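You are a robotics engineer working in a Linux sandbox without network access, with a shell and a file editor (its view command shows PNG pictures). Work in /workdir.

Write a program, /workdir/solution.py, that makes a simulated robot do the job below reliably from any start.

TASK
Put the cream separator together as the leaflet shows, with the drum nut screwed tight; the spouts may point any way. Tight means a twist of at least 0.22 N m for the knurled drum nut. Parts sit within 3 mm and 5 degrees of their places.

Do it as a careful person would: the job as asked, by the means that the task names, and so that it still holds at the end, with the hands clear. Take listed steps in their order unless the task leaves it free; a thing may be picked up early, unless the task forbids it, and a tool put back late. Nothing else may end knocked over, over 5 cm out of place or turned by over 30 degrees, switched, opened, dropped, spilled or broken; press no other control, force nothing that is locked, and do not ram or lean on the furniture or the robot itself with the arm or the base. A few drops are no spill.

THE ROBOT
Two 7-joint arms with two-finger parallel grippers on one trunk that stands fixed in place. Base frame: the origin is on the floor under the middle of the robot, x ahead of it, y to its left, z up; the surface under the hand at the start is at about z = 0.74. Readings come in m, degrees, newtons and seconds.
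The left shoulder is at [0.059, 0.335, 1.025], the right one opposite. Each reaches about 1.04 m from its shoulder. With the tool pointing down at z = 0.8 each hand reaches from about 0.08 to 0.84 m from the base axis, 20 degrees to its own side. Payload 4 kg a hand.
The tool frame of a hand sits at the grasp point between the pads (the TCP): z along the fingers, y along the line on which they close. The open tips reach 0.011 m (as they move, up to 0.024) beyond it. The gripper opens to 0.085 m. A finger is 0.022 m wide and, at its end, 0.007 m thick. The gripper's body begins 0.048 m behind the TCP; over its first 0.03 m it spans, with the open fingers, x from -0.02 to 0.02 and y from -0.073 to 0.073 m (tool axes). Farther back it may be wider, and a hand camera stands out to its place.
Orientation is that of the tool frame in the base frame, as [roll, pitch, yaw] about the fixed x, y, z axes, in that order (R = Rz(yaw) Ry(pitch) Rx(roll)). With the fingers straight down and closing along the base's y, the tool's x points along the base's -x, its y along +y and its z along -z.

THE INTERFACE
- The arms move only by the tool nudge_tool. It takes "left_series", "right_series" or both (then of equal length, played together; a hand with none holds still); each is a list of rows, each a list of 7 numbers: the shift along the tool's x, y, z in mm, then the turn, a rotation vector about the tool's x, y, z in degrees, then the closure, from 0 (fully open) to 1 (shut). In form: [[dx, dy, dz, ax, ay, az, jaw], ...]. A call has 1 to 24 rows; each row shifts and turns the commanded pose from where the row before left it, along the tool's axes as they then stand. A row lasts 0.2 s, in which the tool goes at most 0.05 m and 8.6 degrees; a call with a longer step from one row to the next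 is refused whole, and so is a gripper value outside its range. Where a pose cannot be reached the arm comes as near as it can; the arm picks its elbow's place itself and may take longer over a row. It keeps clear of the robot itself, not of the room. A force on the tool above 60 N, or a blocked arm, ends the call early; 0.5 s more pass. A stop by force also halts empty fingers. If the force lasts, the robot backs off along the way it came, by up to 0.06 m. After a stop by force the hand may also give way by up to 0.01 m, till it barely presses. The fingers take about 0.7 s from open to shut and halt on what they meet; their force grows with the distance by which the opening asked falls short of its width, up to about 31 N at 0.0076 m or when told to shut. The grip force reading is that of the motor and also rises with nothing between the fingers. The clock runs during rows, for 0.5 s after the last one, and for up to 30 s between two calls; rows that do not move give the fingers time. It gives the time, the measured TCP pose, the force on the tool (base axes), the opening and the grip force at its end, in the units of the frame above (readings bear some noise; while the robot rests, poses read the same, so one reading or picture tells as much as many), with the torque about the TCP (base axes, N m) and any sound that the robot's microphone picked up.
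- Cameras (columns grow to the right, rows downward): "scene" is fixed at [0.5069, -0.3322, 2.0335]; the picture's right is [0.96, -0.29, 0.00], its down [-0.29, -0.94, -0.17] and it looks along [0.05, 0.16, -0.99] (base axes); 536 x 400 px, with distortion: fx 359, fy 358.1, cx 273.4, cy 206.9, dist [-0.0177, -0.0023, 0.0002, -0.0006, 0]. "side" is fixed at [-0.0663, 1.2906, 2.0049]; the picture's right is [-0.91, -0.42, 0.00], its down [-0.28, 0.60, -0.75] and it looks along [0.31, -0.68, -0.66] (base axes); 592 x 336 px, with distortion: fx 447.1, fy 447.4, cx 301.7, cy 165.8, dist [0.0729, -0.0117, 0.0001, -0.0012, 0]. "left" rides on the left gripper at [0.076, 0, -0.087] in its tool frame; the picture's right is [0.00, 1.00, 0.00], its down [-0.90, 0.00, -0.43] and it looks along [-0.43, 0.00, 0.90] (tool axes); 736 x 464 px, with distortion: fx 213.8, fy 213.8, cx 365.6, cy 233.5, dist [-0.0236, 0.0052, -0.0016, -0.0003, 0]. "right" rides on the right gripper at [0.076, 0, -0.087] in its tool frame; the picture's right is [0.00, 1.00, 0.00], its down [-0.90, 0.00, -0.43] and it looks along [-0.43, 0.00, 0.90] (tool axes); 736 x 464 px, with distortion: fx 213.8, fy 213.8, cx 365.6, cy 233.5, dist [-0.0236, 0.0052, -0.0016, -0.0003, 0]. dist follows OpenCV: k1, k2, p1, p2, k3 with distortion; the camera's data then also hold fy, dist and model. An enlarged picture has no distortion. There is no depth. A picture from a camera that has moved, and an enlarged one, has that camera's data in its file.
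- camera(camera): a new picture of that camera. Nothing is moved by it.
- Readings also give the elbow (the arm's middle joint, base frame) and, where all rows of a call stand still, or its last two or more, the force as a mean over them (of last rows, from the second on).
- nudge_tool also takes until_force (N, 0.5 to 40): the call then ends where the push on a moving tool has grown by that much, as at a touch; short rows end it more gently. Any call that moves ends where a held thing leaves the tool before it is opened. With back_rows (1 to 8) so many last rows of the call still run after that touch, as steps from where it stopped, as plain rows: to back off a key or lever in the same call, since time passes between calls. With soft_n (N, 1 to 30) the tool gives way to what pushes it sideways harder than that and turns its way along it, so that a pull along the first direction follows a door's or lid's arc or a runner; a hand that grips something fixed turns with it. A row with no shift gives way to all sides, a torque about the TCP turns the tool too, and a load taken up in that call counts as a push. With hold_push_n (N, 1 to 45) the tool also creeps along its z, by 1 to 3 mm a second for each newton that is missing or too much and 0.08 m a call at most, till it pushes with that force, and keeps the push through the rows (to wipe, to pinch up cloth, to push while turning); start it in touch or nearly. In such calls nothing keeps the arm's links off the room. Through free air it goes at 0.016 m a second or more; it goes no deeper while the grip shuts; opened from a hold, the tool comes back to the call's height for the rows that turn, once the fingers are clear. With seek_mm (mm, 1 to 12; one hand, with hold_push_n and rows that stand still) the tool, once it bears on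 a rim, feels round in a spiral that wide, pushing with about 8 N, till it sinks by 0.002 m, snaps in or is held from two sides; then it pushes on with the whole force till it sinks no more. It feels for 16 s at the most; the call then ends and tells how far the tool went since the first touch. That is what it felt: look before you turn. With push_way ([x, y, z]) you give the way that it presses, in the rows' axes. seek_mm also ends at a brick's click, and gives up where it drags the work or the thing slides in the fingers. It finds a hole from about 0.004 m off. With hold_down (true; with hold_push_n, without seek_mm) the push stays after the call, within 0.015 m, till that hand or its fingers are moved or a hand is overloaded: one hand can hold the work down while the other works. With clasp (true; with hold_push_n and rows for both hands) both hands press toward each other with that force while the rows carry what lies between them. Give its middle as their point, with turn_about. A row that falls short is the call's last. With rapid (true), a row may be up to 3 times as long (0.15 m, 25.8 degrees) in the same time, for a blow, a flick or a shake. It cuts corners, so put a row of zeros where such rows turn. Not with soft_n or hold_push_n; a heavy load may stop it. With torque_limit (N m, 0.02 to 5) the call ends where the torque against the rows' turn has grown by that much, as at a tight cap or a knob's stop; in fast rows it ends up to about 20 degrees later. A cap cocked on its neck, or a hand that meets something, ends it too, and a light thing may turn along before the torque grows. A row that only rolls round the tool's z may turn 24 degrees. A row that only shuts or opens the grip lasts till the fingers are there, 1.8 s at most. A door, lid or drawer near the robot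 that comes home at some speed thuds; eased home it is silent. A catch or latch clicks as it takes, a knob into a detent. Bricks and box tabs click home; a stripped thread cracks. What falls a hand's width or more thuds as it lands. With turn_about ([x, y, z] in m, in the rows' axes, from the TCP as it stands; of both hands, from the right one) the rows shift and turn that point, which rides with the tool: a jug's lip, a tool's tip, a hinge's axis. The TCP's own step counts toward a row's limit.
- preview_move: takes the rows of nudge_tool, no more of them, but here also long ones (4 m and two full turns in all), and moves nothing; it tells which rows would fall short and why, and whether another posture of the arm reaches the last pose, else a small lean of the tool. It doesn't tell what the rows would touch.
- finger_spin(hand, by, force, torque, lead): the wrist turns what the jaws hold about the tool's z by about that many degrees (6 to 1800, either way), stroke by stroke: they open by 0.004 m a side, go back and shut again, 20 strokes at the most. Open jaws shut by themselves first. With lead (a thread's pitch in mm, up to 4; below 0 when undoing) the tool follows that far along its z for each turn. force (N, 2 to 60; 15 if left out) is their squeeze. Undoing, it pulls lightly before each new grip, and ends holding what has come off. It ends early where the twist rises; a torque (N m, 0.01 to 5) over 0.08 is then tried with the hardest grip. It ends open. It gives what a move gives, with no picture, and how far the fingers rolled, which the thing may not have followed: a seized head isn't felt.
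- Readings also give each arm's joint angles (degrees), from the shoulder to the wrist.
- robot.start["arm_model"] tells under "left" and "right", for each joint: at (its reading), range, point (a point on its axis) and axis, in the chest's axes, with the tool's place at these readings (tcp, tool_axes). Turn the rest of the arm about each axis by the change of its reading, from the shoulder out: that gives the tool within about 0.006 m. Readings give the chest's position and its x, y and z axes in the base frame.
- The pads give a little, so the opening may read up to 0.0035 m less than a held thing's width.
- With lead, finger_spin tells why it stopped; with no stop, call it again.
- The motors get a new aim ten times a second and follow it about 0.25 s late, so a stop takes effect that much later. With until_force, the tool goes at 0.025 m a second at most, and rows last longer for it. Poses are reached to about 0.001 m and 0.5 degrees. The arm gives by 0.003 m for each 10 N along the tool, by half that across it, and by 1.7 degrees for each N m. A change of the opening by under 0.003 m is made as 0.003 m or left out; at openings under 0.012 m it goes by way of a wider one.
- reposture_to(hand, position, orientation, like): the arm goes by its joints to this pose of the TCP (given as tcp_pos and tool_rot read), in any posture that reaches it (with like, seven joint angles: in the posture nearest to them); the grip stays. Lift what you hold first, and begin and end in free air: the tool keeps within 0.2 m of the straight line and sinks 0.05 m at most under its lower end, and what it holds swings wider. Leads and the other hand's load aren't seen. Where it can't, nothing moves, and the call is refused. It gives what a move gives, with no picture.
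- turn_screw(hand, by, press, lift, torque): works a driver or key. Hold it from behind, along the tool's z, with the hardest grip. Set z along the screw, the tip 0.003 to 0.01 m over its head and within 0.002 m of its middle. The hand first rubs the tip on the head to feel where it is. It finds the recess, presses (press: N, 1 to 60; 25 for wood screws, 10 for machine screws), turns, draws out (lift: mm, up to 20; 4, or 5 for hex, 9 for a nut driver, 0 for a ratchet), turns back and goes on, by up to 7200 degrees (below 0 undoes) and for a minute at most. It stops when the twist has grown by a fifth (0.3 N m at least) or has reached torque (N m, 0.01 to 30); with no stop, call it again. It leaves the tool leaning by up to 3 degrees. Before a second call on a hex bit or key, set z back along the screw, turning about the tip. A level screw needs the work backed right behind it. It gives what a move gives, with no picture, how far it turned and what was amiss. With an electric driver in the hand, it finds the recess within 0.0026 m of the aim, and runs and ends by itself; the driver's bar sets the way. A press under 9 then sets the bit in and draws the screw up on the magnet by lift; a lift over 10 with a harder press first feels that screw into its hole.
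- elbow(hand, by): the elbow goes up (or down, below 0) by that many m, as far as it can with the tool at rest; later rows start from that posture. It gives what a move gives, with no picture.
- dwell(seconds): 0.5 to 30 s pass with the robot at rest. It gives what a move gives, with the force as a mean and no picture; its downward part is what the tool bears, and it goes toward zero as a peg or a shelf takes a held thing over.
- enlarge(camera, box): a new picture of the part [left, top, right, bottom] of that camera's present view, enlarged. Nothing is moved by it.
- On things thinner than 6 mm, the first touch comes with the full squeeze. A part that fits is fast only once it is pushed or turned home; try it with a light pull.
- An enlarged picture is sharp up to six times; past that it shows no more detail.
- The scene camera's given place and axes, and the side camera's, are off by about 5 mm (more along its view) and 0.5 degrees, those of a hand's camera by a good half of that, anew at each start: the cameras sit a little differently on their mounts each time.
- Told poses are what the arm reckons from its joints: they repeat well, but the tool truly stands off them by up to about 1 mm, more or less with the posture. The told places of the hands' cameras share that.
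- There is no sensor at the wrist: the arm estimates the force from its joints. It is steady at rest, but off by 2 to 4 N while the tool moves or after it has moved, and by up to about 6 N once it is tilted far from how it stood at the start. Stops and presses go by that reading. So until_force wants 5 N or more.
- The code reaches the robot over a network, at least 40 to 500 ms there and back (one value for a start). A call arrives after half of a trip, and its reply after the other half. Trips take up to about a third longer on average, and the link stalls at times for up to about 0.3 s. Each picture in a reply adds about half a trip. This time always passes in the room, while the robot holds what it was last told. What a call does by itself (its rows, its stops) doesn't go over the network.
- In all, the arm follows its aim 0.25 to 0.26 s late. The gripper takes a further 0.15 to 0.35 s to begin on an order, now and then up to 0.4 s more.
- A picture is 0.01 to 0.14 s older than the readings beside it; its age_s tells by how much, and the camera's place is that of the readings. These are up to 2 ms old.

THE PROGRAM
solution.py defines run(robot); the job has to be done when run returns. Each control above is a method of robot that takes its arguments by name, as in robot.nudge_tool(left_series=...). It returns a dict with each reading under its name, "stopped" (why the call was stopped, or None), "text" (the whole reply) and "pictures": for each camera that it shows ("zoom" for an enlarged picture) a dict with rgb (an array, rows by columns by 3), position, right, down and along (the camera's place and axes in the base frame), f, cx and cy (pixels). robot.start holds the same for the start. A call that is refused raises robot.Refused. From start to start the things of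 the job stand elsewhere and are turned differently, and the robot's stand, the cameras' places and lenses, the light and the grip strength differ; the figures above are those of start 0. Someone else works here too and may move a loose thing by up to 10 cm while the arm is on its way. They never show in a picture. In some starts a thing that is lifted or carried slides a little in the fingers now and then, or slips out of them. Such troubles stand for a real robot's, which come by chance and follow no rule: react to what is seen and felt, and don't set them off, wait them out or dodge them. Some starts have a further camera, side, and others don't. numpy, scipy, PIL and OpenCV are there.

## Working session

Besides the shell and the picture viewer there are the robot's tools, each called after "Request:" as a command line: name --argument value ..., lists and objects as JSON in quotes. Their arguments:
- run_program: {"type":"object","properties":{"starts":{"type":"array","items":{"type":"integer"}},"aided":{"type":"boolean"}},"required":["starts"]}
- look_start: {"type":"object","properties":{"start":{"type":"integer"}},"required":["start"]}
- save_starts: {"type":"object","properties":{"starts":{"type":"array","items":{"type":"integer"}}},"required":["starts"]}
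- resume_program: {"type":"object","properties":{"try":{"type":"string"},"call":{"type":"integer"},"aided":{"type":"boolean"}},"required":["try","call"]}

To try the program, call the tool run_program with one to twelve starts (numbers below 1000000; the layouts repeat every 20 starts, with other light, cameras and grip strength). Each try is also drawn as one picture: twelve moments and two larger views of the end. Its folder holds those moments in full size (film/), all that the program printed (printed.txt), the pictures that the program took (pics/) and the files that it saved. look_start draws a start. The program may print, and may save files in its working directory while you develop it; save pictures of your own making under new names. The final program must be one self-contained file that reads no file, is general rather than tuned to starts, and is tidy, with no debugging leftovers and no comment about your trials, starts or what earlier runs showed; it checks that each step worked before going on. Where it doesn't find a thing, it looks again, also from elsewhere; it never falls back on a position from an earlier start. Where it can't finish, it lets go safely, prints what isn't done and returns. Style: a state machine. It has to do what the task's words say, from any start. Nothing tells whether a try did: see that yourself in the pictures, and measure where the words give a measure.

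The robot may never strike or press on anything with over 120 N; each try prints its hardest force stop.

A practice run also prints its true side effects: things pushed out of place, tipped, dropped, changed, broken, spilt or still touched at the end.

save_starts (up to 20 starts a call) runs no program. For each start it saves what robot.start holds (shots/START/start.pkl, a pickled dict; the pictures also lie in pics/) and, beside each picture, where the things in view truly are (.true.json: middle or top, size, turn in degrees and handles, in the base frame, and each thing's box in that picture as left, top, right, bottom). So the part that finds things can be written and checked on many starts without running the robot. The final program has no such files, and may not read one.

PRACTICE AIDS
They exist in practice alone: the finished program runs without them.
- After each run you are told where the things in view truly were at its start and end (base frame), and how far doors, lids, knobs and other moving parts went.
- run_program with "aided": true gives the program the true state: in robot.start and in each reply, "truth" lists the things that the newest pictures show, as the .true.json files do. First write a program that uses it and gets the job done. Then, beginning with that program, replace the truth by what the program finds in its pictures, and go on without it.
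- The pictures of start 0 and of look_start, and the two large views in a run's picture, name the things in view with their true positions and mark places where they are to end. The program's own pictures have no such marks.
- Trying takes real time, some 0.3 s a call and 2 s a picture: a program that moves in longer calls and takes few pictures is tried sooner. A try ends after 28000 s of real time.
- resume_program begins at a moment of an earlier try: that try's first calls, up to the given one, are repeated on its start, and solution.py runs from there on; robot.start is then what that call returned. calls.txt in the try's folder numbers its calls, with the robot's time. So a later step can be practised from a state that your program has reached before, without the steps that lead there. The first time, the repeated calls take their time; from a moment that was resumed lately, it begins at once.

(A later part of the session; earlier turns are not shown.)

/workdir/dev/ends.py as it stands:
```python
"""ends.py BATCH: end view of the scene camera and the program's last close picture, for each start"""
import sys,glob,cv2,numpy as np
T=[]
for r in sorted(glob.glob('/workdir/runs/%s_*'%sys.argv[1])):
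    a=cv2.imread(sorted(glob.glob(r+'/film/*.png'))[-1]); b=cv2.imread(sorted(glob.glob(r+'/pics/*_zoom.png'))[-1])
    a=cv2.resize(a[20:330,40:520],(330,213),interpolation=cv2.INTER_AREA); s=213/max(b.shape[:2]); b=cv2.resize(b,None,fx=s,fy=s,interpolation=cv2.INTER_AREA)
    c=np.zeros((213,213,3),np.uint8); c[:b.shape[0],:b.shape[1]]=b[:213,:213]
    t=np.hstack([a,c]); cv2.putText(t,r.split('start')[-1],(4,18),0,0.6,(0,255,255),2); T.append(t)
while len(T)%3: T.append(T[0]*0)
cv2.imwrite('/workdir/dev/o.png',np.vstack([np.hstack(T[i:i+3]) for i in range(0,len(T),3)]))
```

Request:
run_program --starts '[248,249,250,251,252,253,254,255,256,257,258,259]'

```text
start 248: the program ran to its end; ended at 930 s after 417 calls; force stops 0; side effects: none; picture: runs/083_start248/film.png
truly, at the start (base frame, m): separator motor base middle [0.501, -0.173, 0.796], turned -75.0 degrees; drum base middle [0.325, 0.036, 0.787], turned -74.0 degrees; brass distributor middle [0.259, -0.08, 0.768], turned 40.0 degrees; cone disc middle [0.359, 0.361, 0.771], turned -101.0 degrees; cone disc middle [0.342, 0.274, 0.771], turned -101.0 degrees; cone disc middle [0.326, 0.188, 0.771], turned -101.0 degrees; cone disc middle [0.446, 0.344, 0.771], turned -101.0 degrees; cone disc middle [0.429, 0.258, 0.771], turned -101.0 degrees; cone disc middle [0.412, 0.171, 0.771], turned -101.0 degrees; cone disc middle [0.532, 0.327, 0.771], turned -101.0 degrees; cone disc middle [0.515, 0.241, 0.771], turned -101.0 degrees; blue parting cone middle [0.498, 0.154, 0.776], turned -101.0 degrees; drum hood middle [0.321, -0.233, 0.774], turned 128.0 degrees; white skim spout middle [0.323, -0.453, 0.756], turned -5.0 degrees; yellow cream spout middle [0.743,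 -0.229, 0.756], turned 96.0 degrees; float chamber middle [0.503, -0.479, 0.774], turned 103.0 degrees
truly, at the end (base frame, m): separator motor base middle [0.501, -0.173, 0.796], turned -75.0 degrees; drum base middle [0.501, -0.173, 0.875], turned -79.0 degrees; brass distributor middle [0.5, -0.172, 0.869], turned 34.0 degrees; cone disc middle [0.501, -0.172, 0.879], turned -109.0 degrees; cone disc middle [0.501, -0.172, 0.867], turned -111.0 degrees; cone disc middle [0.5, -0.172, 0.856], turned -106.0 degrees; cone disc middle [0.5, -0.172, 0.875], turned -104.0 degrees; cone disc middle [0.5, -0.172, 0.864], turned -121.0 degrees; cone disc middle [0.501, -0.172, 0.852], turned -103.0 degrees; cone disc middle [0.5, -0.172, 0.871], turned -115.0 degrees; cone disc middle [0.5, -0.172, 0.86], turned -112.0 degrees; blue parting cone middle [0.501, -0.172, 0.888], turned -105.0 degrees; drum hood middle [0.501, -0.173, 0.875], turned 123.0 degrees; white skim spout middle [0.478, -0.194, 0.862], turned -46.0 degrees; yellow cream spout middle [0.524, -0.17, 0.888], turned 96.0 degrees; float chamber middle [0.5, -0.172, 0.932], turned 105.0 degrees
The separator is put together; the drum nut took at least 0.42 N m.

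start 249: the program ran to its end; ended at 846 s after 433 calls; force stops 0; side effects: none; picture: runs/083_start249/film.png
truly, at the start (base frame, m): separator motor base middle [0.536, -0.186, 0.796], turned -179.0 degrees; drum base middle [0.431, -0.027, 0.787], turned 166.0 degrees; brass distributor middle [0.296, -0.093, 0.768], turned -121.0 degrees; cone disc middle [0.36, 0.339, 0.771], turned -97.0 degrees; cone disc middle [0.349, 0.251, 0.771], turned -97.0 degrees; cone disc middle [0.339, 0.164, 0.771], turned -97.0 degrees; cone disc middle [0.447, 0.329, 0.771], turned -97.0 degrees; cone disc middle [0.437, 0.241, 0.771], turned -97.0 degrees; cone disc middle [0.427, 0.154, 0.771], turned -97.0 degrees; cone disc middle [0.535, 0.318, 0.771], turned -97.0 degrees; cone disc middle [0.524, 0.231, 0.771], turned -97.0 degrees; blue parting cone middle [0.514, 0.143, 0.776], turned -97.0 degrees; drum hood middle [0.301, -0.248, 0.774], turned -99.0 degrees; white skim spout middle [0.485, -0.388, 0.756], turned -1.0 degrees; yellow cream spout middle [0.761, -0.195, 0.756], turned -178.0 degrees; float chamber middle [0.523, -0.627, 0.774], turned -4.0 degrees
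truly, at the end (base frame, m): separator motor base middle [0.536, -0.186, 0.796], turned -179.0 degrees; drum base middle [0.536, -0.186, 0.875], turned 177.0 degrees; brass distributor middle [0.537, -0.186, 0.869], turned -131.0 degrees; cone disc middle [0.536, -0.184, 0.879], turned -136.0 degrees; cone disc middle [0.537, -0.185, 0.867], turned -98.0 degrees; cone disc middle [0.537, -0.185, 0.856], turned -96.0 degrees; cone disc middle [0.537, -0.185, 0.875], turned -100.0 degrees; cone disc middle [0.537, -0.186, 0.864], turned -107.0 degrees; cone disc middle [0.536, -0.185, 0.852], turned -105.0 degrees; cone disc middle [0.536, -0.185, 0.871], turned -104.0 degrees; cone disc middle [0.537, -0.186, 0.86], turned -110.0 degrees; blue parting cone middle [0.536, -0.185, 0.888], turned -94.0 degrees; drum hood middle [0.536, -0.185, 0.875], turned -102.0 degrees; white skim spout middle [0.52, -0.213, 0.862], turned -32.0 degrees; yellow cream spout middle [0.537, -0.164, 0.888], turned 179.0 degrees; float chamber middle [0.536, -0.186, 0.932], turned 2.0 degrees
Setback at 101 s: the right arm did not get where it was sent: stopped in row 7 (right hand): the held thing left the tool; the commanded pose is now the measured one.
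The separator is put together; the drum nut took at least 0.30 N m.

start 250: the program ran to its end; ended at 829 s after 426 calls; force stops 0; side effects: none; picture: runs/083_start250/film.png
truly, at the start (base frame, m): separator motor base middle [0.629, -0.207, 0.796], turned -95.0 degrees; drum base middle [0.445, -0.035, 0.787], turned -167.0 degrees; brass distributor middle [0.451, -0.217, 0.768], turned -155.0 degrees; cone disc middle [0.457, 0.245, 0.771], turned -79.0 degrees; cone disc middle [0.474, 0.158, 0.771], turned -79.0 degrees; cone disc middle [0.49, 0.072, 0.771], turned -79.0 degrees; cone disc middle [0.544, 0.261, 0.771], turned -79.0 degrees; cone disc middle [0.56, 0.174, 0.771], turned -79.0 degrees; cone disc middle [0.576, 0.088, 0.771], turned -79.0 degrees; cone disc middle [0.63, 0.277, 0.771], turned -79.0 degrees; cone disc middle [0.647, 0.191, 0.771], turned -79.0 degrees; blue parting cone middle [0.663, 0.104, 0.776], turned -79.0 degrees; drum hood middle [0.696, -0.409, 0.774], turned -69.0 degrees; white skim spout middle [0.462, -0.42, 0.756], turned 0.0 degrees; yellow cream spout middle [0.891, -0.319, 0.756], turned 157.0 degrees; float chamber middle [0.663, -0.639, 0.774], turned 65.0 degrees
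truly, at the end (base frame, m): separator motor base middle [0.629, -0.207, 0.796], turned -95.0 degrees; drum base middle [0.629, -0.207, 0.875], turned 171.0 degrees; brass distributor middle [0.629, -0.207, 0.869], turned -156.0 degrees; cone disc middle [0.629, -0.207, 0.875], turned -102.0 degrees; cone disc middle [0.629, -0.207, 0.864], turned -79.0 degrees; cone disc middle [0.629, -0.208, 0.856], turned -79.0 degrees; cone disc middle [0.629, -0.207, 0.871], turned -91.0 degrees; cone disc middle [0.629, -0.207, 0.86], turned -84.0 degrees; cone disc middle [0.629, -0.208, 0.852], turned -81.0 degrees; cone disc middle [0.63, -0.207, 0.879], turned -79.0 degrees; cone disc middle [0.629, -0.207, 0.867], turned -93.0 degrees; blue parting cone middle [0.63, -0.207, 0.888], turned -87.0 degrees; drum hood middle [0.63, -0.206, 0.875], turned -71.0 degrees; white skim spout middle [0.632, -0.238, 0.862], turned 6.0 degrees; yellow cream spout middle [0.647, -0.192, 0.888], turned 128.0 degrees; float chamber middle [0.629, -0.206, 0.932], turned 65.0 degrees
The separator is put together; the drum nut took at least 0.26 N m.

start 251: the program ran to its end; ended at 911 s after 438 calls; force stops 0; side effects: none; picture: runs/083_start251/film.png
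truly, at the start (base frame, m): separator motor base middle [0.572, -0.093, 0.796], turned -89.0 degrees; drum base middle [0.382, 0.051, 0.787], turned 46.0 degrees; brass distributor middle [0.424, -0.057, 0.768], turned -102.0 degrees; cone disc middle [0.437, 0.4, 0.771], turned -107.0 degrees; cone disc middle [0.411, 0.316, 0.771], turned -107.0 degrees; cone disc middle [0.385, 0.232, 0.771], turned -107.0 degrees; cone disc middle [0.521, 0.375, 0.771], turned -107.0 degrees; cone disc middle [0.495, 0.29, 0.771], turned -107.0 degrees; cone disc middle [0.469, 0.206, 0.771], turned -107.0 degrees; cone disc middle [0.605, 0.349, 0.771], turned -107.0 degrees; cone disc middle [0.579, 0.265, 0.771], turned -107.0 degrees; blue parting cone middle [0.553, 0.18, 0.776], turned -107.0 degrees; drum hood middle [0.387, -0.196, 0.774], turned -21.0 degrees; white skim spout middle [0.415, -0.434, 0.756], turned -13.0 degrees; yellow cream spout middle [0.623, -0.3, 0.756], turned 90.0 degrees; float chamber middle [0.583, -0.45, 0.774], turned 95.0 degrees
truly, at the end (base frame, m): separator motor base middle [0.572, -0.093, 0.796], turned -89.0 degrees; drum base middle [0.572, -0.093, 0.875], turned -3.0 degrees; brass distributor middle [0.573, -0.094, 0.869], turned -107.0 degrees; cone disc middle [0.573, -0.094, 0.879], turned -124.0 degrees; cone disc middle [0.573, -0.094, 0.867], turned -121.0 degrees; cone disc middle [0.574, -0.094, 0.86], turned -111.0 degrees; cone disc middle [0.573, -0.094, 0.875], turned -118.0 degrees; cone disc middle [0.573, -0.094, 0.864], turned -114.0 degrees; cone disc middle [0.573, -0.094, 0.852], turned -107.0 degrees; cone disc middle [0.572, -0.094, 0.871], turned -111.0 degrees; cone disc middle [0.573, -0.094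, 0.856], turned -161.0 degrees; blue parting cone middle [0.572, -0.094, 0.888], turned -118.0 degrees; drum hood middle [0.573, -0.094, 0.875], turned -26.0 degrees; white skim spout middle [0.55, -0.113, 0.862], turned -50.0 degrees; yellow cream spout middle [0.58, -0.072, 0.888], turned 162.0 degrees; float chamber middle [0.573, -0.093, 0.932], turned 94.0 degrees
The separator is put together; the drum nut took at least 0.29 N m.

start 252: the program ran to its end; ended at 844 s after 431 calls; force stops 0; side effects: none; picture: runs/083_start252/film.png
truly, at the start (base frame, m): separator motor base middle [0.533, -0.275, 0.796], turned 3.0 degrees; drum base middle [0.384, -0.088, 0.787], turned -95.0 degrees; brass distributor middle [0.487, -0.134, 0.768], turned -91.0 degrees; cone disc middle [0.385, 0.192, 0.771], turned -84.0 degrees; cone disc middle [0.394, 0.104, 0.771], turned -84.0 degrees; cone disc middle [0.403, 0.016, 0.771], turned -84.0 degrees; cone disc middle [0.472, 0.201, 0.771], turned -84.0 degrees; cone disc middle [0.481, 0.113, 0.771], turned -84.0 degrees; cone disc middle [0.49, 0.025, 0.771], turned -84.0 degrees; cone disc middle [0.56, 0.209, 0.771], turned -84.0 degrees; cone disc middle [0.569, 0.122, 0.771], turned -84.0 degrees; blue parting cone middle [0.578, 0.034, 0.776], turned -84.0 degrees; drum hood middle [0.38, -0.269, 0.774], turned 98.0 degrees; white skim spout middle [0.398, -0.627, 0.756], turned -32.0 degrees; yellow cream spout middle [0.625, -0.465, 0.756], turned 91.0 degrees; float chamber middle [0.59, -0.643, 0.774], turned -89.0 degrees
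truly, at the end (base frame, m): separator motor base middle [0.533, -0.275, 0.796], turned 3.0 degrees; drum base middle [0.533, -0.275, 0.875], turned -91.0 degrees; brass distributor middle [0.533, -0.275, 0.869], turned -118.0 degrees; cone disc middle [0.534, -0.275, 0.879], turned -94.0 degrees; cone disc middle [0.533, -0.275, 0.867], turned -88.0 degrees; cone disc middle [0.534, -0.275, 0.856], turned -84.0 degrees; cone disc middle [0.533, -0.275, 0.871], turned -89.0 degrees; cone disc middle [0.533, -0.275, 0.86], turned -85.0 degrees; cone disc middle [0.534, -0.274, 0.852], turned -84.0 degrees; cone disc middle [0.534, -0.274, 0.875], turned -115.0 degrees; cone disc middle [0.533, -0.275, 0.864], turned -85.0 degrees; blue parting cone middle [0.533, -0.275, 0.888], turned -90.0 degrees; drum hood middle [0.533, -0.276, 0.875], turned 93.0 degrees; white skim spout middle [0.514, -0.298, 0.862], turned -41.0 degrees; yellow cream spout middle [0.542, -0.254, 0.888], turned 158.0 degrees; float chamber middle [0.533, -0.276, 0.932], turned -90.0 degrees
The separator is put together; the drum nut took at least 0.37 N m.

start 253: the program ran to its end; ended at 1228 s after 641 calls; force stops 0; side effects: none; picture: runs/083_start253/film.png
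truly, at the start (base frame, m): separator motor base middle [0.535, -0.103, 0.796], turned -89.0 degrees; drum base middle [0.36, 0.055, 0.787], turned -90.0 degrees; brass distributor middle [0.376, -0.039, 0.768], turned 152.0 degrees; cone disc middle [0.364, 0.34, 0.771], turned -95.0 degrees; cone disc middle [0.357, 0.252, 0.771], turned -95.0 degrees; cone disc middle [0.35, 0.165, 0.771], turned -95.0 degrees; cone disc middle [0.452, 0.333, 0.771], turned -95.0 degrees; cone disc middle [0.445, 0.245, 0.771], turned -95.0 degrees; cone disc middle [0.438, 0.158, 0.771], turned -95.0 degrees; cone disc middle [0.54, 0.326, 0.771], turned -95.0 degrees; cone disc middle [0.532, 0.238, 0.771], turned -95.0 degrees; blue parting cone middle [0.525, 0.151, 0.776], turned -95.0 degrees; drum hood middle [0.359, -0.139, 0.774], turned 23.0 degrees; white skim spout middle [0.38, -0.411, 0.756], turned -177.0 degrees; yellow cream spout middle [0.659, -0.271, 0.756], turned 90.0 degrees; float chamber middle [0.531, -0.462, 0.774], turned -89.0 degrees
truly, at the end (base frame, m): separator motor base middle [0.535, -0.103, 0.796], turned -89.0 degrees; drum base middle [0.535, -0.103, 0.875], turned -93.0 degrees; brass distributor middle [0.535, -0.103, 0.869], turned 141.0 degrees; cone disc middle [0.535, -0.102, 0.879], turned -117.0 degrees; cone disc middle [0.535, -0.102, 0.867], turned -97.0 degrees; cone disc middle [0.536, -0.102, 0.856], turned -97.0 degrees; cone disc middle [0.535, -0.102, 0.875], turned -100.0 degrees; cone disc middle [0.535, -0.102, 0.864], turned -100.0 degrees; cone disc middle [0.535, -0.102, 0.852], turned -101.0 degrees; cone disc middle [0.535, -0.102, 0.871], turned -97.0 degrees; cone disc middle [0.535, -0.102, 0.86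], turned -109.0 degrees; blue parting cone middle [0.535, -0.102, 0.888], turned -94.0 degrees; drum hood middle [0.535, -0.103, 0.875], turned 18.0 degrees; white skim spout middle [0.529, -0.072, 0.862], turned -170.0 degrees; yellow cream spout middle [0.557, -0.099, 0.888], turned 101.0 degrees; float chamber middle [0.535, -0.103, 0.932], turned -91.0 degrees
Setback at 359 s: the right arm did not get where it was sent: stopped in row 10 (right hand): the held thing left the tool; the commanded pose is now the measured one.
Setback at 444 s: the left arm did not get where it was sent: stopped in row 5 (left hand): the held thing left the tool; the commanded pose is now the measured one.
Setback at 812 s: the float is not where it was.
Setback at 864 s: the right arm did not get where it was sent: stopped in row 9 (right hand): the held thing left the tool; the commanded pose is now the measured one.
Setback at 906 s: the right arm did not get where it was sent: stopped in row 5 (right hand): the held thing left the tool; the commanded pose is now the measured one.
Setback at 978 s: the left arm did not get where it was sent: stopped in row 12 (left hand): the held thing left the tool; the commanded pose is now the measured one.
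Setback at 1044 s: the left arm did not get where it was sent: stopped in row 5 (left hand): the held thing left the tool; the commanded pose is now the measured one.
Setback at 1118 s: the left arm did not get where it was sent: stopped in row 18 (left hand): the held thing left the tool; the commanded pose is now the measured one.
Setback at 1139 s: the tap is not where it was.
The separator is put together; the drum nut took at least 0.34 N m.

start 254: the program ran to its end; ended at 863 s after 431 calls; force stops 0; side effects: none; picture: runs/083_start254/film.png
truly, at the start (base frame, m): separator motor base middle [0.48, -0.2, 0.796], turned -90.0 degrees; drum base middle [0.287, -0.073, 0.787], turned 11.0 degrees; brass distributor middle [0.38, -0.337, 0.768], turned 52.0 degrees; cone disc middle [0.298, 0.219, 0.771], turned -78.0 degrees; cone disc middle [0.316, 0.133, 0.771], turned -78.0 degrees; cone disc middle [0.335, 0.047, 0.771], turned -78.0 degrees; cone disc middle [0.384, 0.237, 0.771], turned -78.0 degrees; cone disc middle [0.402, 0.151, 0.771], turned -78.0 degrees; cone disc middle [0.421, 0.065, 0.771], turned -78.0 degrees; cone disc middle [0.47, 0.255, 0.771], turned -78.0 degrees; cone disc middle [0.488, 0.169, 0.771], turned -78.0 degrees; blue parting cone middle [0.507, 0.083, 0.776], turned -78.0 degrees; drum hood middle [0.324, -0.217, 0.774], turned 35.0 degrees; white skim spout middle [0.291, -0.545, 0.756], turned -17.0 degrees; yellow cream spout middle [0.529, -0.423, 0.756], turned 98.0 degrees; float chamber middle [0.489, -0.59, 0.774], turned -89.0 degrees
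truly, at the end (base frame, m): separator motor base middle [0.48, -0.2, 0.796], turned -90.0 degrees; drum base middle [0.48, -0.2, 0.875], turned -4.0 degrees; brass distributor middle [0.48, -0.2, 0.869], turned 47.0 degrees; cone disc middle [0.48, -0.199, 0.879], turned -109.0 degrees; cone disc middle [0.479, -0.2, 0.867], turned -88.0 degrees; cone disc middle [0.48, -0.2, 0.856], turned -81.0 degrees; cone disc middle [0.479, -0.2, 0.871], turned -88.0 degrees; cone disc middle [0.48, -0.199, 0.86], turned -81.0 degrees; cone disc middle [0.48, -0.2, 0.852], turned -81.0 degrees; cone disc middle [0.48, -0.2, 0.875], turned -93.0 degrees; cone disc middle [0.479, -0.199, 0.864], turned -81.0 degrees; blue parting cone middle [0.48, -0.2, 0.888], turned -82.0 degrees; drum hood middle [0.48, -0.2, 0.875], turned 30.0 degrees; white skim spout middle [0.502, -0.221, 0.862], turned 47.0 degrees; yellow cream spout middle [0.502, -0.195, 0.888], turned 101.0 degrees; float chamber middle [0.48, -0.2, 0.932], turned -86.0 degrees
Setback at 742 s: the float is not where it was.
The separator is put together; the drum nut took at least 0.27 N m.

start 255: the program ran to its end; ended at 879 s after 467 calls; force stops 0; side effects: none; picture: runs/083_start255/film.png
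truly, at the start (base frame, m): separator motor base middle [0.763, -0.317, 0.796], turned -97.0 degrees; drum base middle [0.28, -0.08, 0.787], turned -78.0 degrees; brass distributor middle [0.417, -0.221, 0.768], turned 85.0 degrees; cone disc middle [0.325, 0.251, 0.771], turned -104.0 degrees; cone disc middle [0.305, 0.166, 0.771], turned -104.0 degrees; cone disc middle [0.284, 0.08, 0.771], turned -104.0 degrees; cone disc middle [0.411, 0.23, 0.771], turned -104.0 degrees; cone disc middle [0.39, 0.145, 0.771], turned -104.0 degrees; cone disc middle [0.369, 0.059, 0.771], turned -104.0 degrees; cone disc middle [0.496, 0.209, 0.771], turned -104.0 degrees; cone disc middle [0.475, 0.124, 0.771], turned -104.0 degrees; blue parting cone middle [0.455, 0.039, 0.776], turned -104.0 degrees; drum hood middle [0.307, -0.192, 0.774], turned -77.0 degrees; white skim spout middle [0.31, -0.537, 0.756], turned -8.0 degrees; yellow cream spout middle [0.506, -0.455, 0.756], turned 88.0 degrees; float chamber middle [0.537, -0.633, 0.774], turned -51.0 degrees
truly, at the end (base frame, m): separator motor base middle [0.763, -0.317, 0.796], turned -97.0 degrees; drum base middle [0.763, -0.317, 0.875], turned -11.0 degrees; brass distributor middle [0.763, -0.317, 0.869], turned 153.0 degrees; cone disc middle [0.764, -0.317, 0.879], turned -140.0 degrees; cone disc middle [0.763, -0.317, 0.875], turned -130.0 degrees; cone disc middle [0.764, -0.317, 0.867], turned -101.0 degrees; cone disc middle [0.764, -0.317, 0.871], turned -128.0 degrees; cone disc middle [0.763, -0.316, 0.864], turned -127.0 degrees; cone disc middle [0.763, -0.316, 0.856], turned -107.0 degrees; cone disc middle [0.763, -0.317, 0.86], turned -119.0 degrees; cone disc middle [0.763, -0.317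, 0.852], turned -119.0 degrees; blue parting cone middle [0.764, -0.317, 0.888], turned -107.0 degrees; drum hood middle [0.764, -0.318, 0.875], turned -156.0 degrees; white skim spout middle [0.745, -0.342, 0.862], turned -38.0 degrees; yellow cream spout middle [0.782, -0.331, 0.888], turned 54.0 degrees; float chamber middle [0.763, -0.318, 0.932], turned -48.0 degrees
The separator is put together; the drum nut took at least 0.40 N m.

start 256: the program ran to its end; ended at 939 s after 466 calls; force stops 0; side effects: none; picture: runs/083_start256/film.png
truly, at the start (base frame, m): separator motor base middle [0.47, -0.239, 0.796], turned -93.0 degrees; drum base middle [0.301, -0.045, 0.787], turned -72.0 degrees; brass distributor middle [0.3, -0.15, 0.768], turned -90.0 degrees; cone disc middle [0.396, 0.273, 0.771], turned -100.0 degrees; cone disc middle [0.381, 0.186, 0.771], turned -100.0 degrees; cone disc middle [0.366, 0.1, 0.771], turned -100.0 degrees; cone disc middle [0.482, 0.258, 0.771], turned -100.0 degrees; cone disc middle [0.468, 0.172, 0.771], turned -100.0 degrees; cone disc middle [0.453, 0.085, 0.771], turned -100.0 degrees; cone disc middle [0.569, 0.244, 0.771], turned -100.0 degrees; cone disc middle [0.554, 0.157, 0.771], turned -100.0 degrees; blue parting cone middle [0.54, 0.07, 0.776], turned -100.0 degrees; drum hood middle [0.31, -0.291, 0.774], turned -45.0 degrees; white skim spout middle [0.32, -0.465, 0.756], turned -3.0 degrees; yellow cream spout middle [0.696, -0.317, 0.756], turned -22.0 degrees; float chamber middle [0.485, -0.548, 0.774], turned -89.0 degrees
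truly, at the end (base frame, m): separator motor base middle [0.47, -0.239, 0.796], turned -93.0 degrees; drum base middle [0.47, -0.239, 0.875], turned -97.0 degrees; brass distributor middle [0.471, -0.239, 0.869], turned -90.0 degrees; cone disc middle [0.471, -0.239, 0.879], turned -104.0 degrees; cone disc middle [0.471, -0.24, 0.867], turned -101.0 degrees; cone disc middle [0.471, -0.239, 0.856], turned -101.0 degrees; cone disc middle [0.47, -0.239, 0.875], turned -88.0 degrees; cone disc middle [0.471, -0.239, 0.864], turned -102.0 degrees; cone disc middle [0.47, -0.239, 0.852], turned -102.0 degrees; cone disc middle [0.471, -0.239, 0.871], turned -91.0 degrees; cone disc middle [0.47, -0.239, 0.86], turned -98.0 degrees; blue parting cone middle [0.472, -0.239, 0.888], turned -99.0 degrees; drum hood middle [0.471, -0.239, 0.875], turned -37.0 degrees; white skim spout middle [0.472, -0.27, 0.862], turned 5.0 degrees; yellow cream spout middle [0.462, -0.26, 0.888], turned -22.0 degrees; float chamber middle [0.471, -0.24, 0.932], turned -91.0 degrees
The separator is put together; the drum nut took at least 0.28 N m.

start 257: the program ran to its end; ended at 970 s after 475 calls; force stops 0; side effects: none; picture: runs/083_start257/film.png
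truly, at the start (base frame, m): separator motor base middle [0.48, -0.2, 0.796], turned -90.0 degrees; drum base middle [0.317, -0.048, 0.787], turned -108.0 degrees; brass distributor middle [0.282, -0.148, 0.768], turned -93.0 degrees; cone disc middle [0.282, 0.244, 0.771], turned -89.0 degrees; cone disc middle [0.283, 0.156, 0.771], turned -89.0 degrees; cone disc middle [0.284, 0.068, 0.771], turned -89.0 degrees; cone disc middle [0.37, 0.245, 0.771], turned -89.0 degrees; cone disc middle [0.371, 0.157, 0.771], turned -89.0 degrees; cone disc middle [0.372, 0.069, 0.771], turned -89.0 degrees; cone disc middle [0.458, 0.246, 0.771], turned -89.0 degrees; cone disc middle [0.459, 0.158, 0.771], turned -89.0 degrees; blue parting cone middle [0.46, 0.07, 0.776], turned -89.0 degrees; drum hood middle [0.292, -0.234, 0.774], turned 5.0 degrees; white skim spout middle [0.341, -0.484, 0.756], turned 170.0 degrees; yellow cream spout middle [0.539, -0.427, 0.756], turned 179.0 degrees; float chamber middle [0.542, -0.607, 0.774], turned 90.0 degrees
truly, at the end (base frame, m): separator motor base middle [0.48, -0.2, 0.796], turned -90.0 degrees; drum base middle [0.48, -0.2, 0.875], turned -94.0 degrees; brass distributor middle [0.48, -0.2, 0.869], turned -95.0 degrees; cone disc middle [0.48, -0.2, 0.879], turned -99.0 degrees; cone disc middle [0.48, -0.2, 0.867], turned -98.0 degrees; cone disc middle [0.481, -0.2, 0.856], turned -95.0 degrees; cone disc middle [0.481, -0.2, 0.875], turned -94.0 degrees; cone disc middle [0.48, -0.2, 0.864], turned -95.0 degrees; cone disc middle [0.481, -0.2, 0.852], turned -93.0 degrees; cone disc middle [0.481, -0.199, 0.871], turned -103.0 degrees; cone disc middle [0.48, -0.2, 0.86], turned -93.0 degrees; blue parting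 cone middle [0.481, -0.2, 0.888], turned -91.0 degrees; drum hood middle [0.48, -0.201, 0.875], turned -11.0 degrees; white skim spout middle [0.487, -0.17, 0.862], turned 166.0 degrees; yellow cream spout middle [0.481, -0.177, 0.888], turned 176.0 degrees; float chamber middle [0.48, -0.199, 0.932], turned 97.0 degrees
Setback at 400 s: the drum hood is not where it was.
Setback at 785 s: the right arm did not get where it was sent: stopped in row 16 (right hand): the held thing left the tool; the commanded pose is now the measured one.
The separator is put together; the drum nut took at least 0.32 N m.

start 258: the program ran to its end; ended at 1016 s after 490 calls; force stops 0; side effects: none; picture: runs/083_start258/film.png
truly, at the start (base frame, m): separator motor base middle [0.768, -0.138, 0.796], turned 19.0 degrees; drum base middle [0.353, 0.019, 0.787], turned -102.0 degrees; brass distributor middle [0.36, -0.163, 0.768], turned 126.0 degrees; cone disc middle [0.373, 0.348, 0.771], turned -100.0 degrees; cone disc middle [0.357, 0.261, 0.771], turned -100.0 degrees; cone disc middle [0.342, 0.175, 0.771], turned -100.0 degrees; cone disc middle [0.459, 0.332, 0.771], turned -100.0 degrees; cone disc middle [0.444, 0.246, 0.771], turned -100.0 degrees; cone disc middle [0.428, 0.159, 0.771], turned -100.0 degrees; cone disc middle [0.546, 0.317, 0.771], turned -100.0 degrees; cone disc middle [0.53, 0.23, 0.771], turned -100.0 degrees; blue parting cone middle [0.515, 0.143, 0.776], turned -100.0 degrees; drum hood middle [0.516, -0.192, 0.774], turned 6.0 degrees; white skim spout middle [0.377, -0.474, 0.756], turned -2.0 degrees; yellow cream spout middle [0.592, -0.356, 0.756], turned 88.0 degrees; float chamber middle [0.547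, -0.52, 0.774], turned -102.0 degrees
truly, at the end (base frame, m): separator motor base middle [0.768, -0.138, 0.796], turned 19.0 degrees; drum base middle [0.768, -0.138, 0.875], turned -75.0 degrees; brass distributor middle [0.767, -0.138, 0.869], turned 156.0 degrees; cone disc middle [0.768, -0.138, 0.879], turned -127.0 degrees; cone disc middle [0.768, -0.138, 0.875], turned -125.0 degrees; cone disc middle [0.767, -0.138, 0.867], turned -105.0 degrees; cone disc middle [0.767, -0.138, 0.871], turned -106.0 degrees; cone disc middle [0.768, -0.138, 0.86], turned -118.0 degrees; cone disc middle [0.768, -0.138, 0.856], turned -104.0 degrees; cone disc middle [0.769, -0.137, 0.864], turned -107.0 degrees; cone disc middle [0.768, -0.138, 0.852], turned -117.0 degrees; blue parting cone middle [0.768, -0.139, 0.888], turned -115.0 degrees; drum hood middle [0.768, -0.138, 0.875], turned 51.0 degrees; white skim spout middle [0.768, -0.168, 0.862], turned -2.0 degrees; yellow cream spout middle [0.788, -0.149, 0.888], turned 61.0 degrees; float chamber middle [0.768, -0.138, 0.932], turned -103.0 degrees
Setback at 758 s: the skim spout is not where it was.
The separator is put together; the drum nut took at least 0.27 N m.

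start 259: the program ran to its end; ended at 876 s after 456 calls; force stops 0; side effects: none; picture: runs/083_start259/film.png
truly, at the start (base frame, m): separator motor base middle [0.527, -0.165, 0.796], turned -167.0 degrees; drum base middle [0.378, 0.048, 0.787], turned -84.0 degrees; brass distributor middle [0.327, -0.058, 0.768], turned 0.0 degrees; cone disc middle [0.372, 0.338, 0.771], turned -90.0 degrees; cone disc middle [0.372, 0.25, 0.771], turned -90.0 degrees; cone disc middle [0.372, 0.162, 0.771], turned -90.0 degrees; cone disc middle [0.46, 0.338, 0.771], turned -90.0 degrees; cone disc middle [0.46, 0.25, 0.771], turned -90.0 degrees; cone disc middle [0.46, 0.162, 0.771], turned -90.0 degrees; cone disc middle [0.548, 0.338, 0.771], turned -90.0 degrees; cone disc middle [0.548, 0.25, 0.771], turned -90.0 degrees; blue parting cone middle [0.548, 0.162, 0.776], turned -90.0 degrees; drum hood middle [0.325, -0.243, 0.774], turned 15.0 degrees; white skim spout middle [0.337, -0.507, 0.756], turned -30.0 degrees; yellow cream spout middle [0.784, -0.157, 0.756], turned 136.0 degrees; float chamber middle [0.554, -0.512, 0.774], turned -81.0 degrees
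truly, at the end (base frame, m): separator motor base middle [0.527, -0.165, 0.796], turned -167.0 degrees; drum base middle [0.527, -0.165, 0.875], turned -81.0 degrees; brass distributor middle [0.527, -0.164, 0.869], turned -3.0 degrees; cone disc middle [0.527, -0.165, 0.879], turned -122.0 degrees; cone disc middle [0.528, -0.164, 0.867], turned -96.0 degrees; cone disc middle [0.527, -0.164, 0.856], turned -97.0 degrees; cone disc middle [0.526, -0.164, 0.875], turned -92.0 degrees; cone disc middle [0.527, -0.164, 0.864], turned -106.0 degrees; cone disc middle [0.528, -0.164, 0.852], turned -96.0 degrees; cone disc middle [0.527, -0.164, 0.871], turned -73.0 degrees; cone disc middle [0.528, -0.164, 0.86], turned -93.0 degrees; blue parting cone middle [0.526, -0.165, 0.888], turned -92.0 degrees; drum hood middle [0.527, -0.165, 0.875], turned 12.0 degrees; white skim spout middle [0.511, -0.191, 0.862], turned -31.0 degrees; yellow cream spout middle [0.543, -0.148, 0.888], turned 134.0 degrees; float chamber middle [0.527, -0.164, 0.932], turned -80.0 degrees
The separator is put together; the drum nut took at least 0.29 N m.
```

```bash
cd /workdir; python3 dev/ends.py 083; cmp solution.py backup/final_o.py && echo same
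```

```text
same
```

View /workdir/dev/o.png

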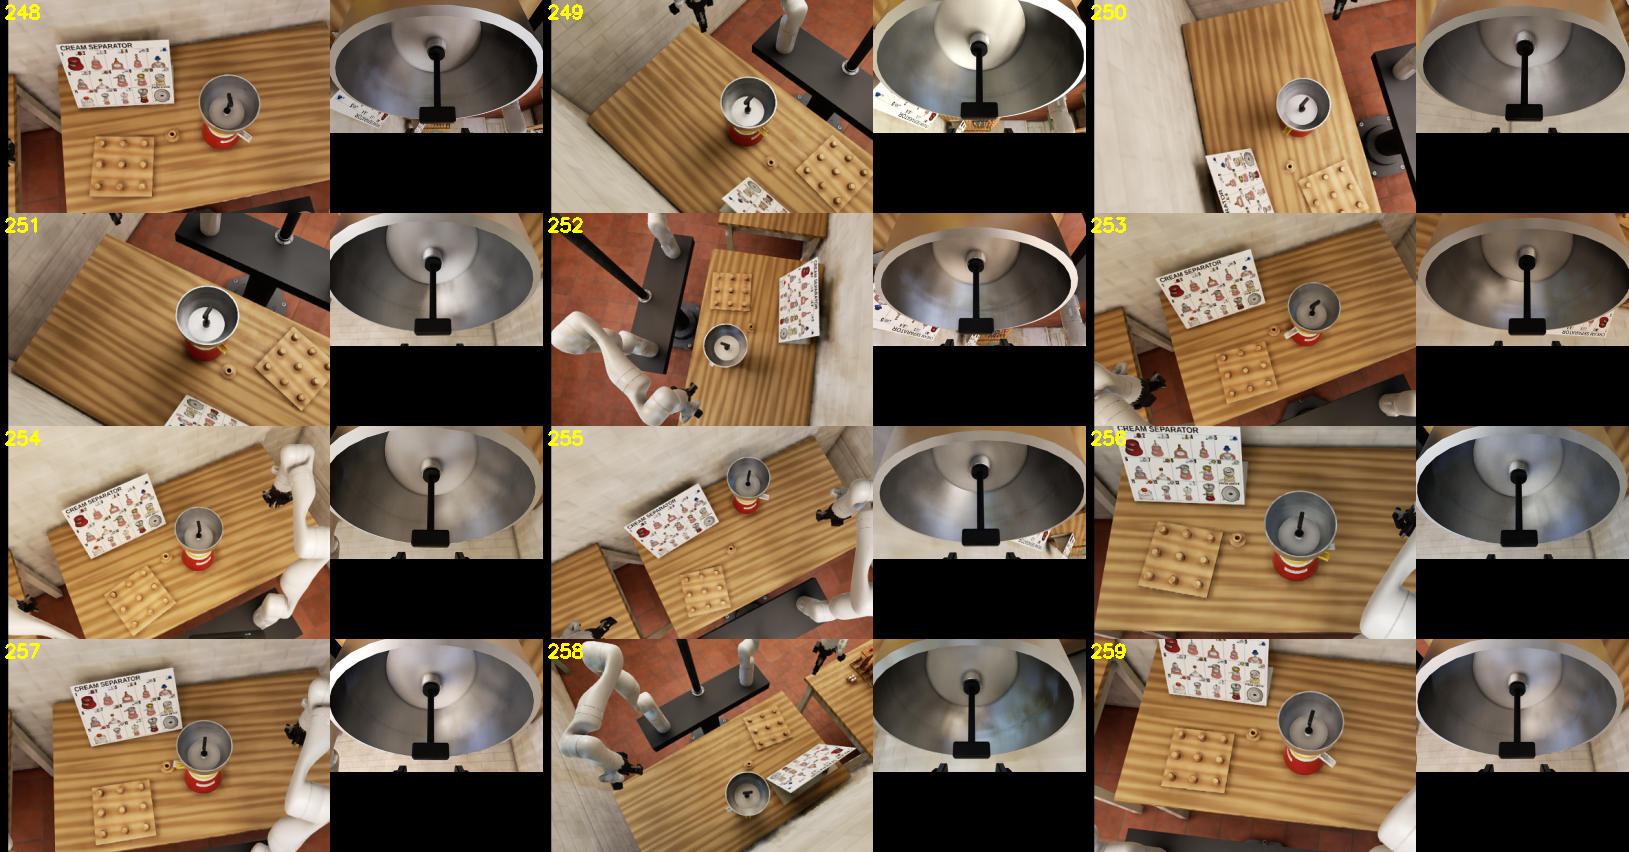

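View /workdir/runs/083_start253/film.png

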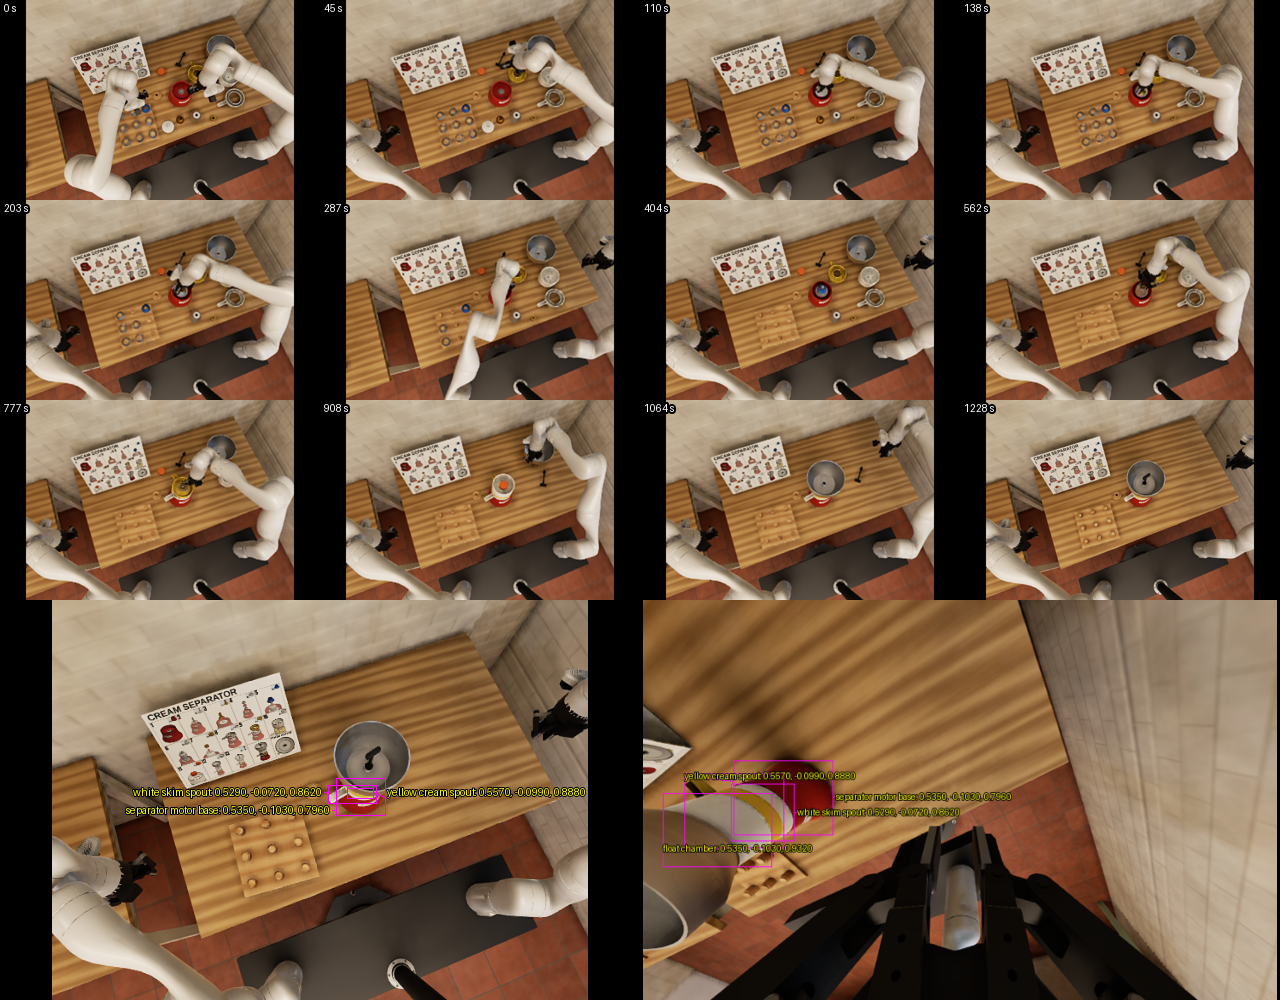

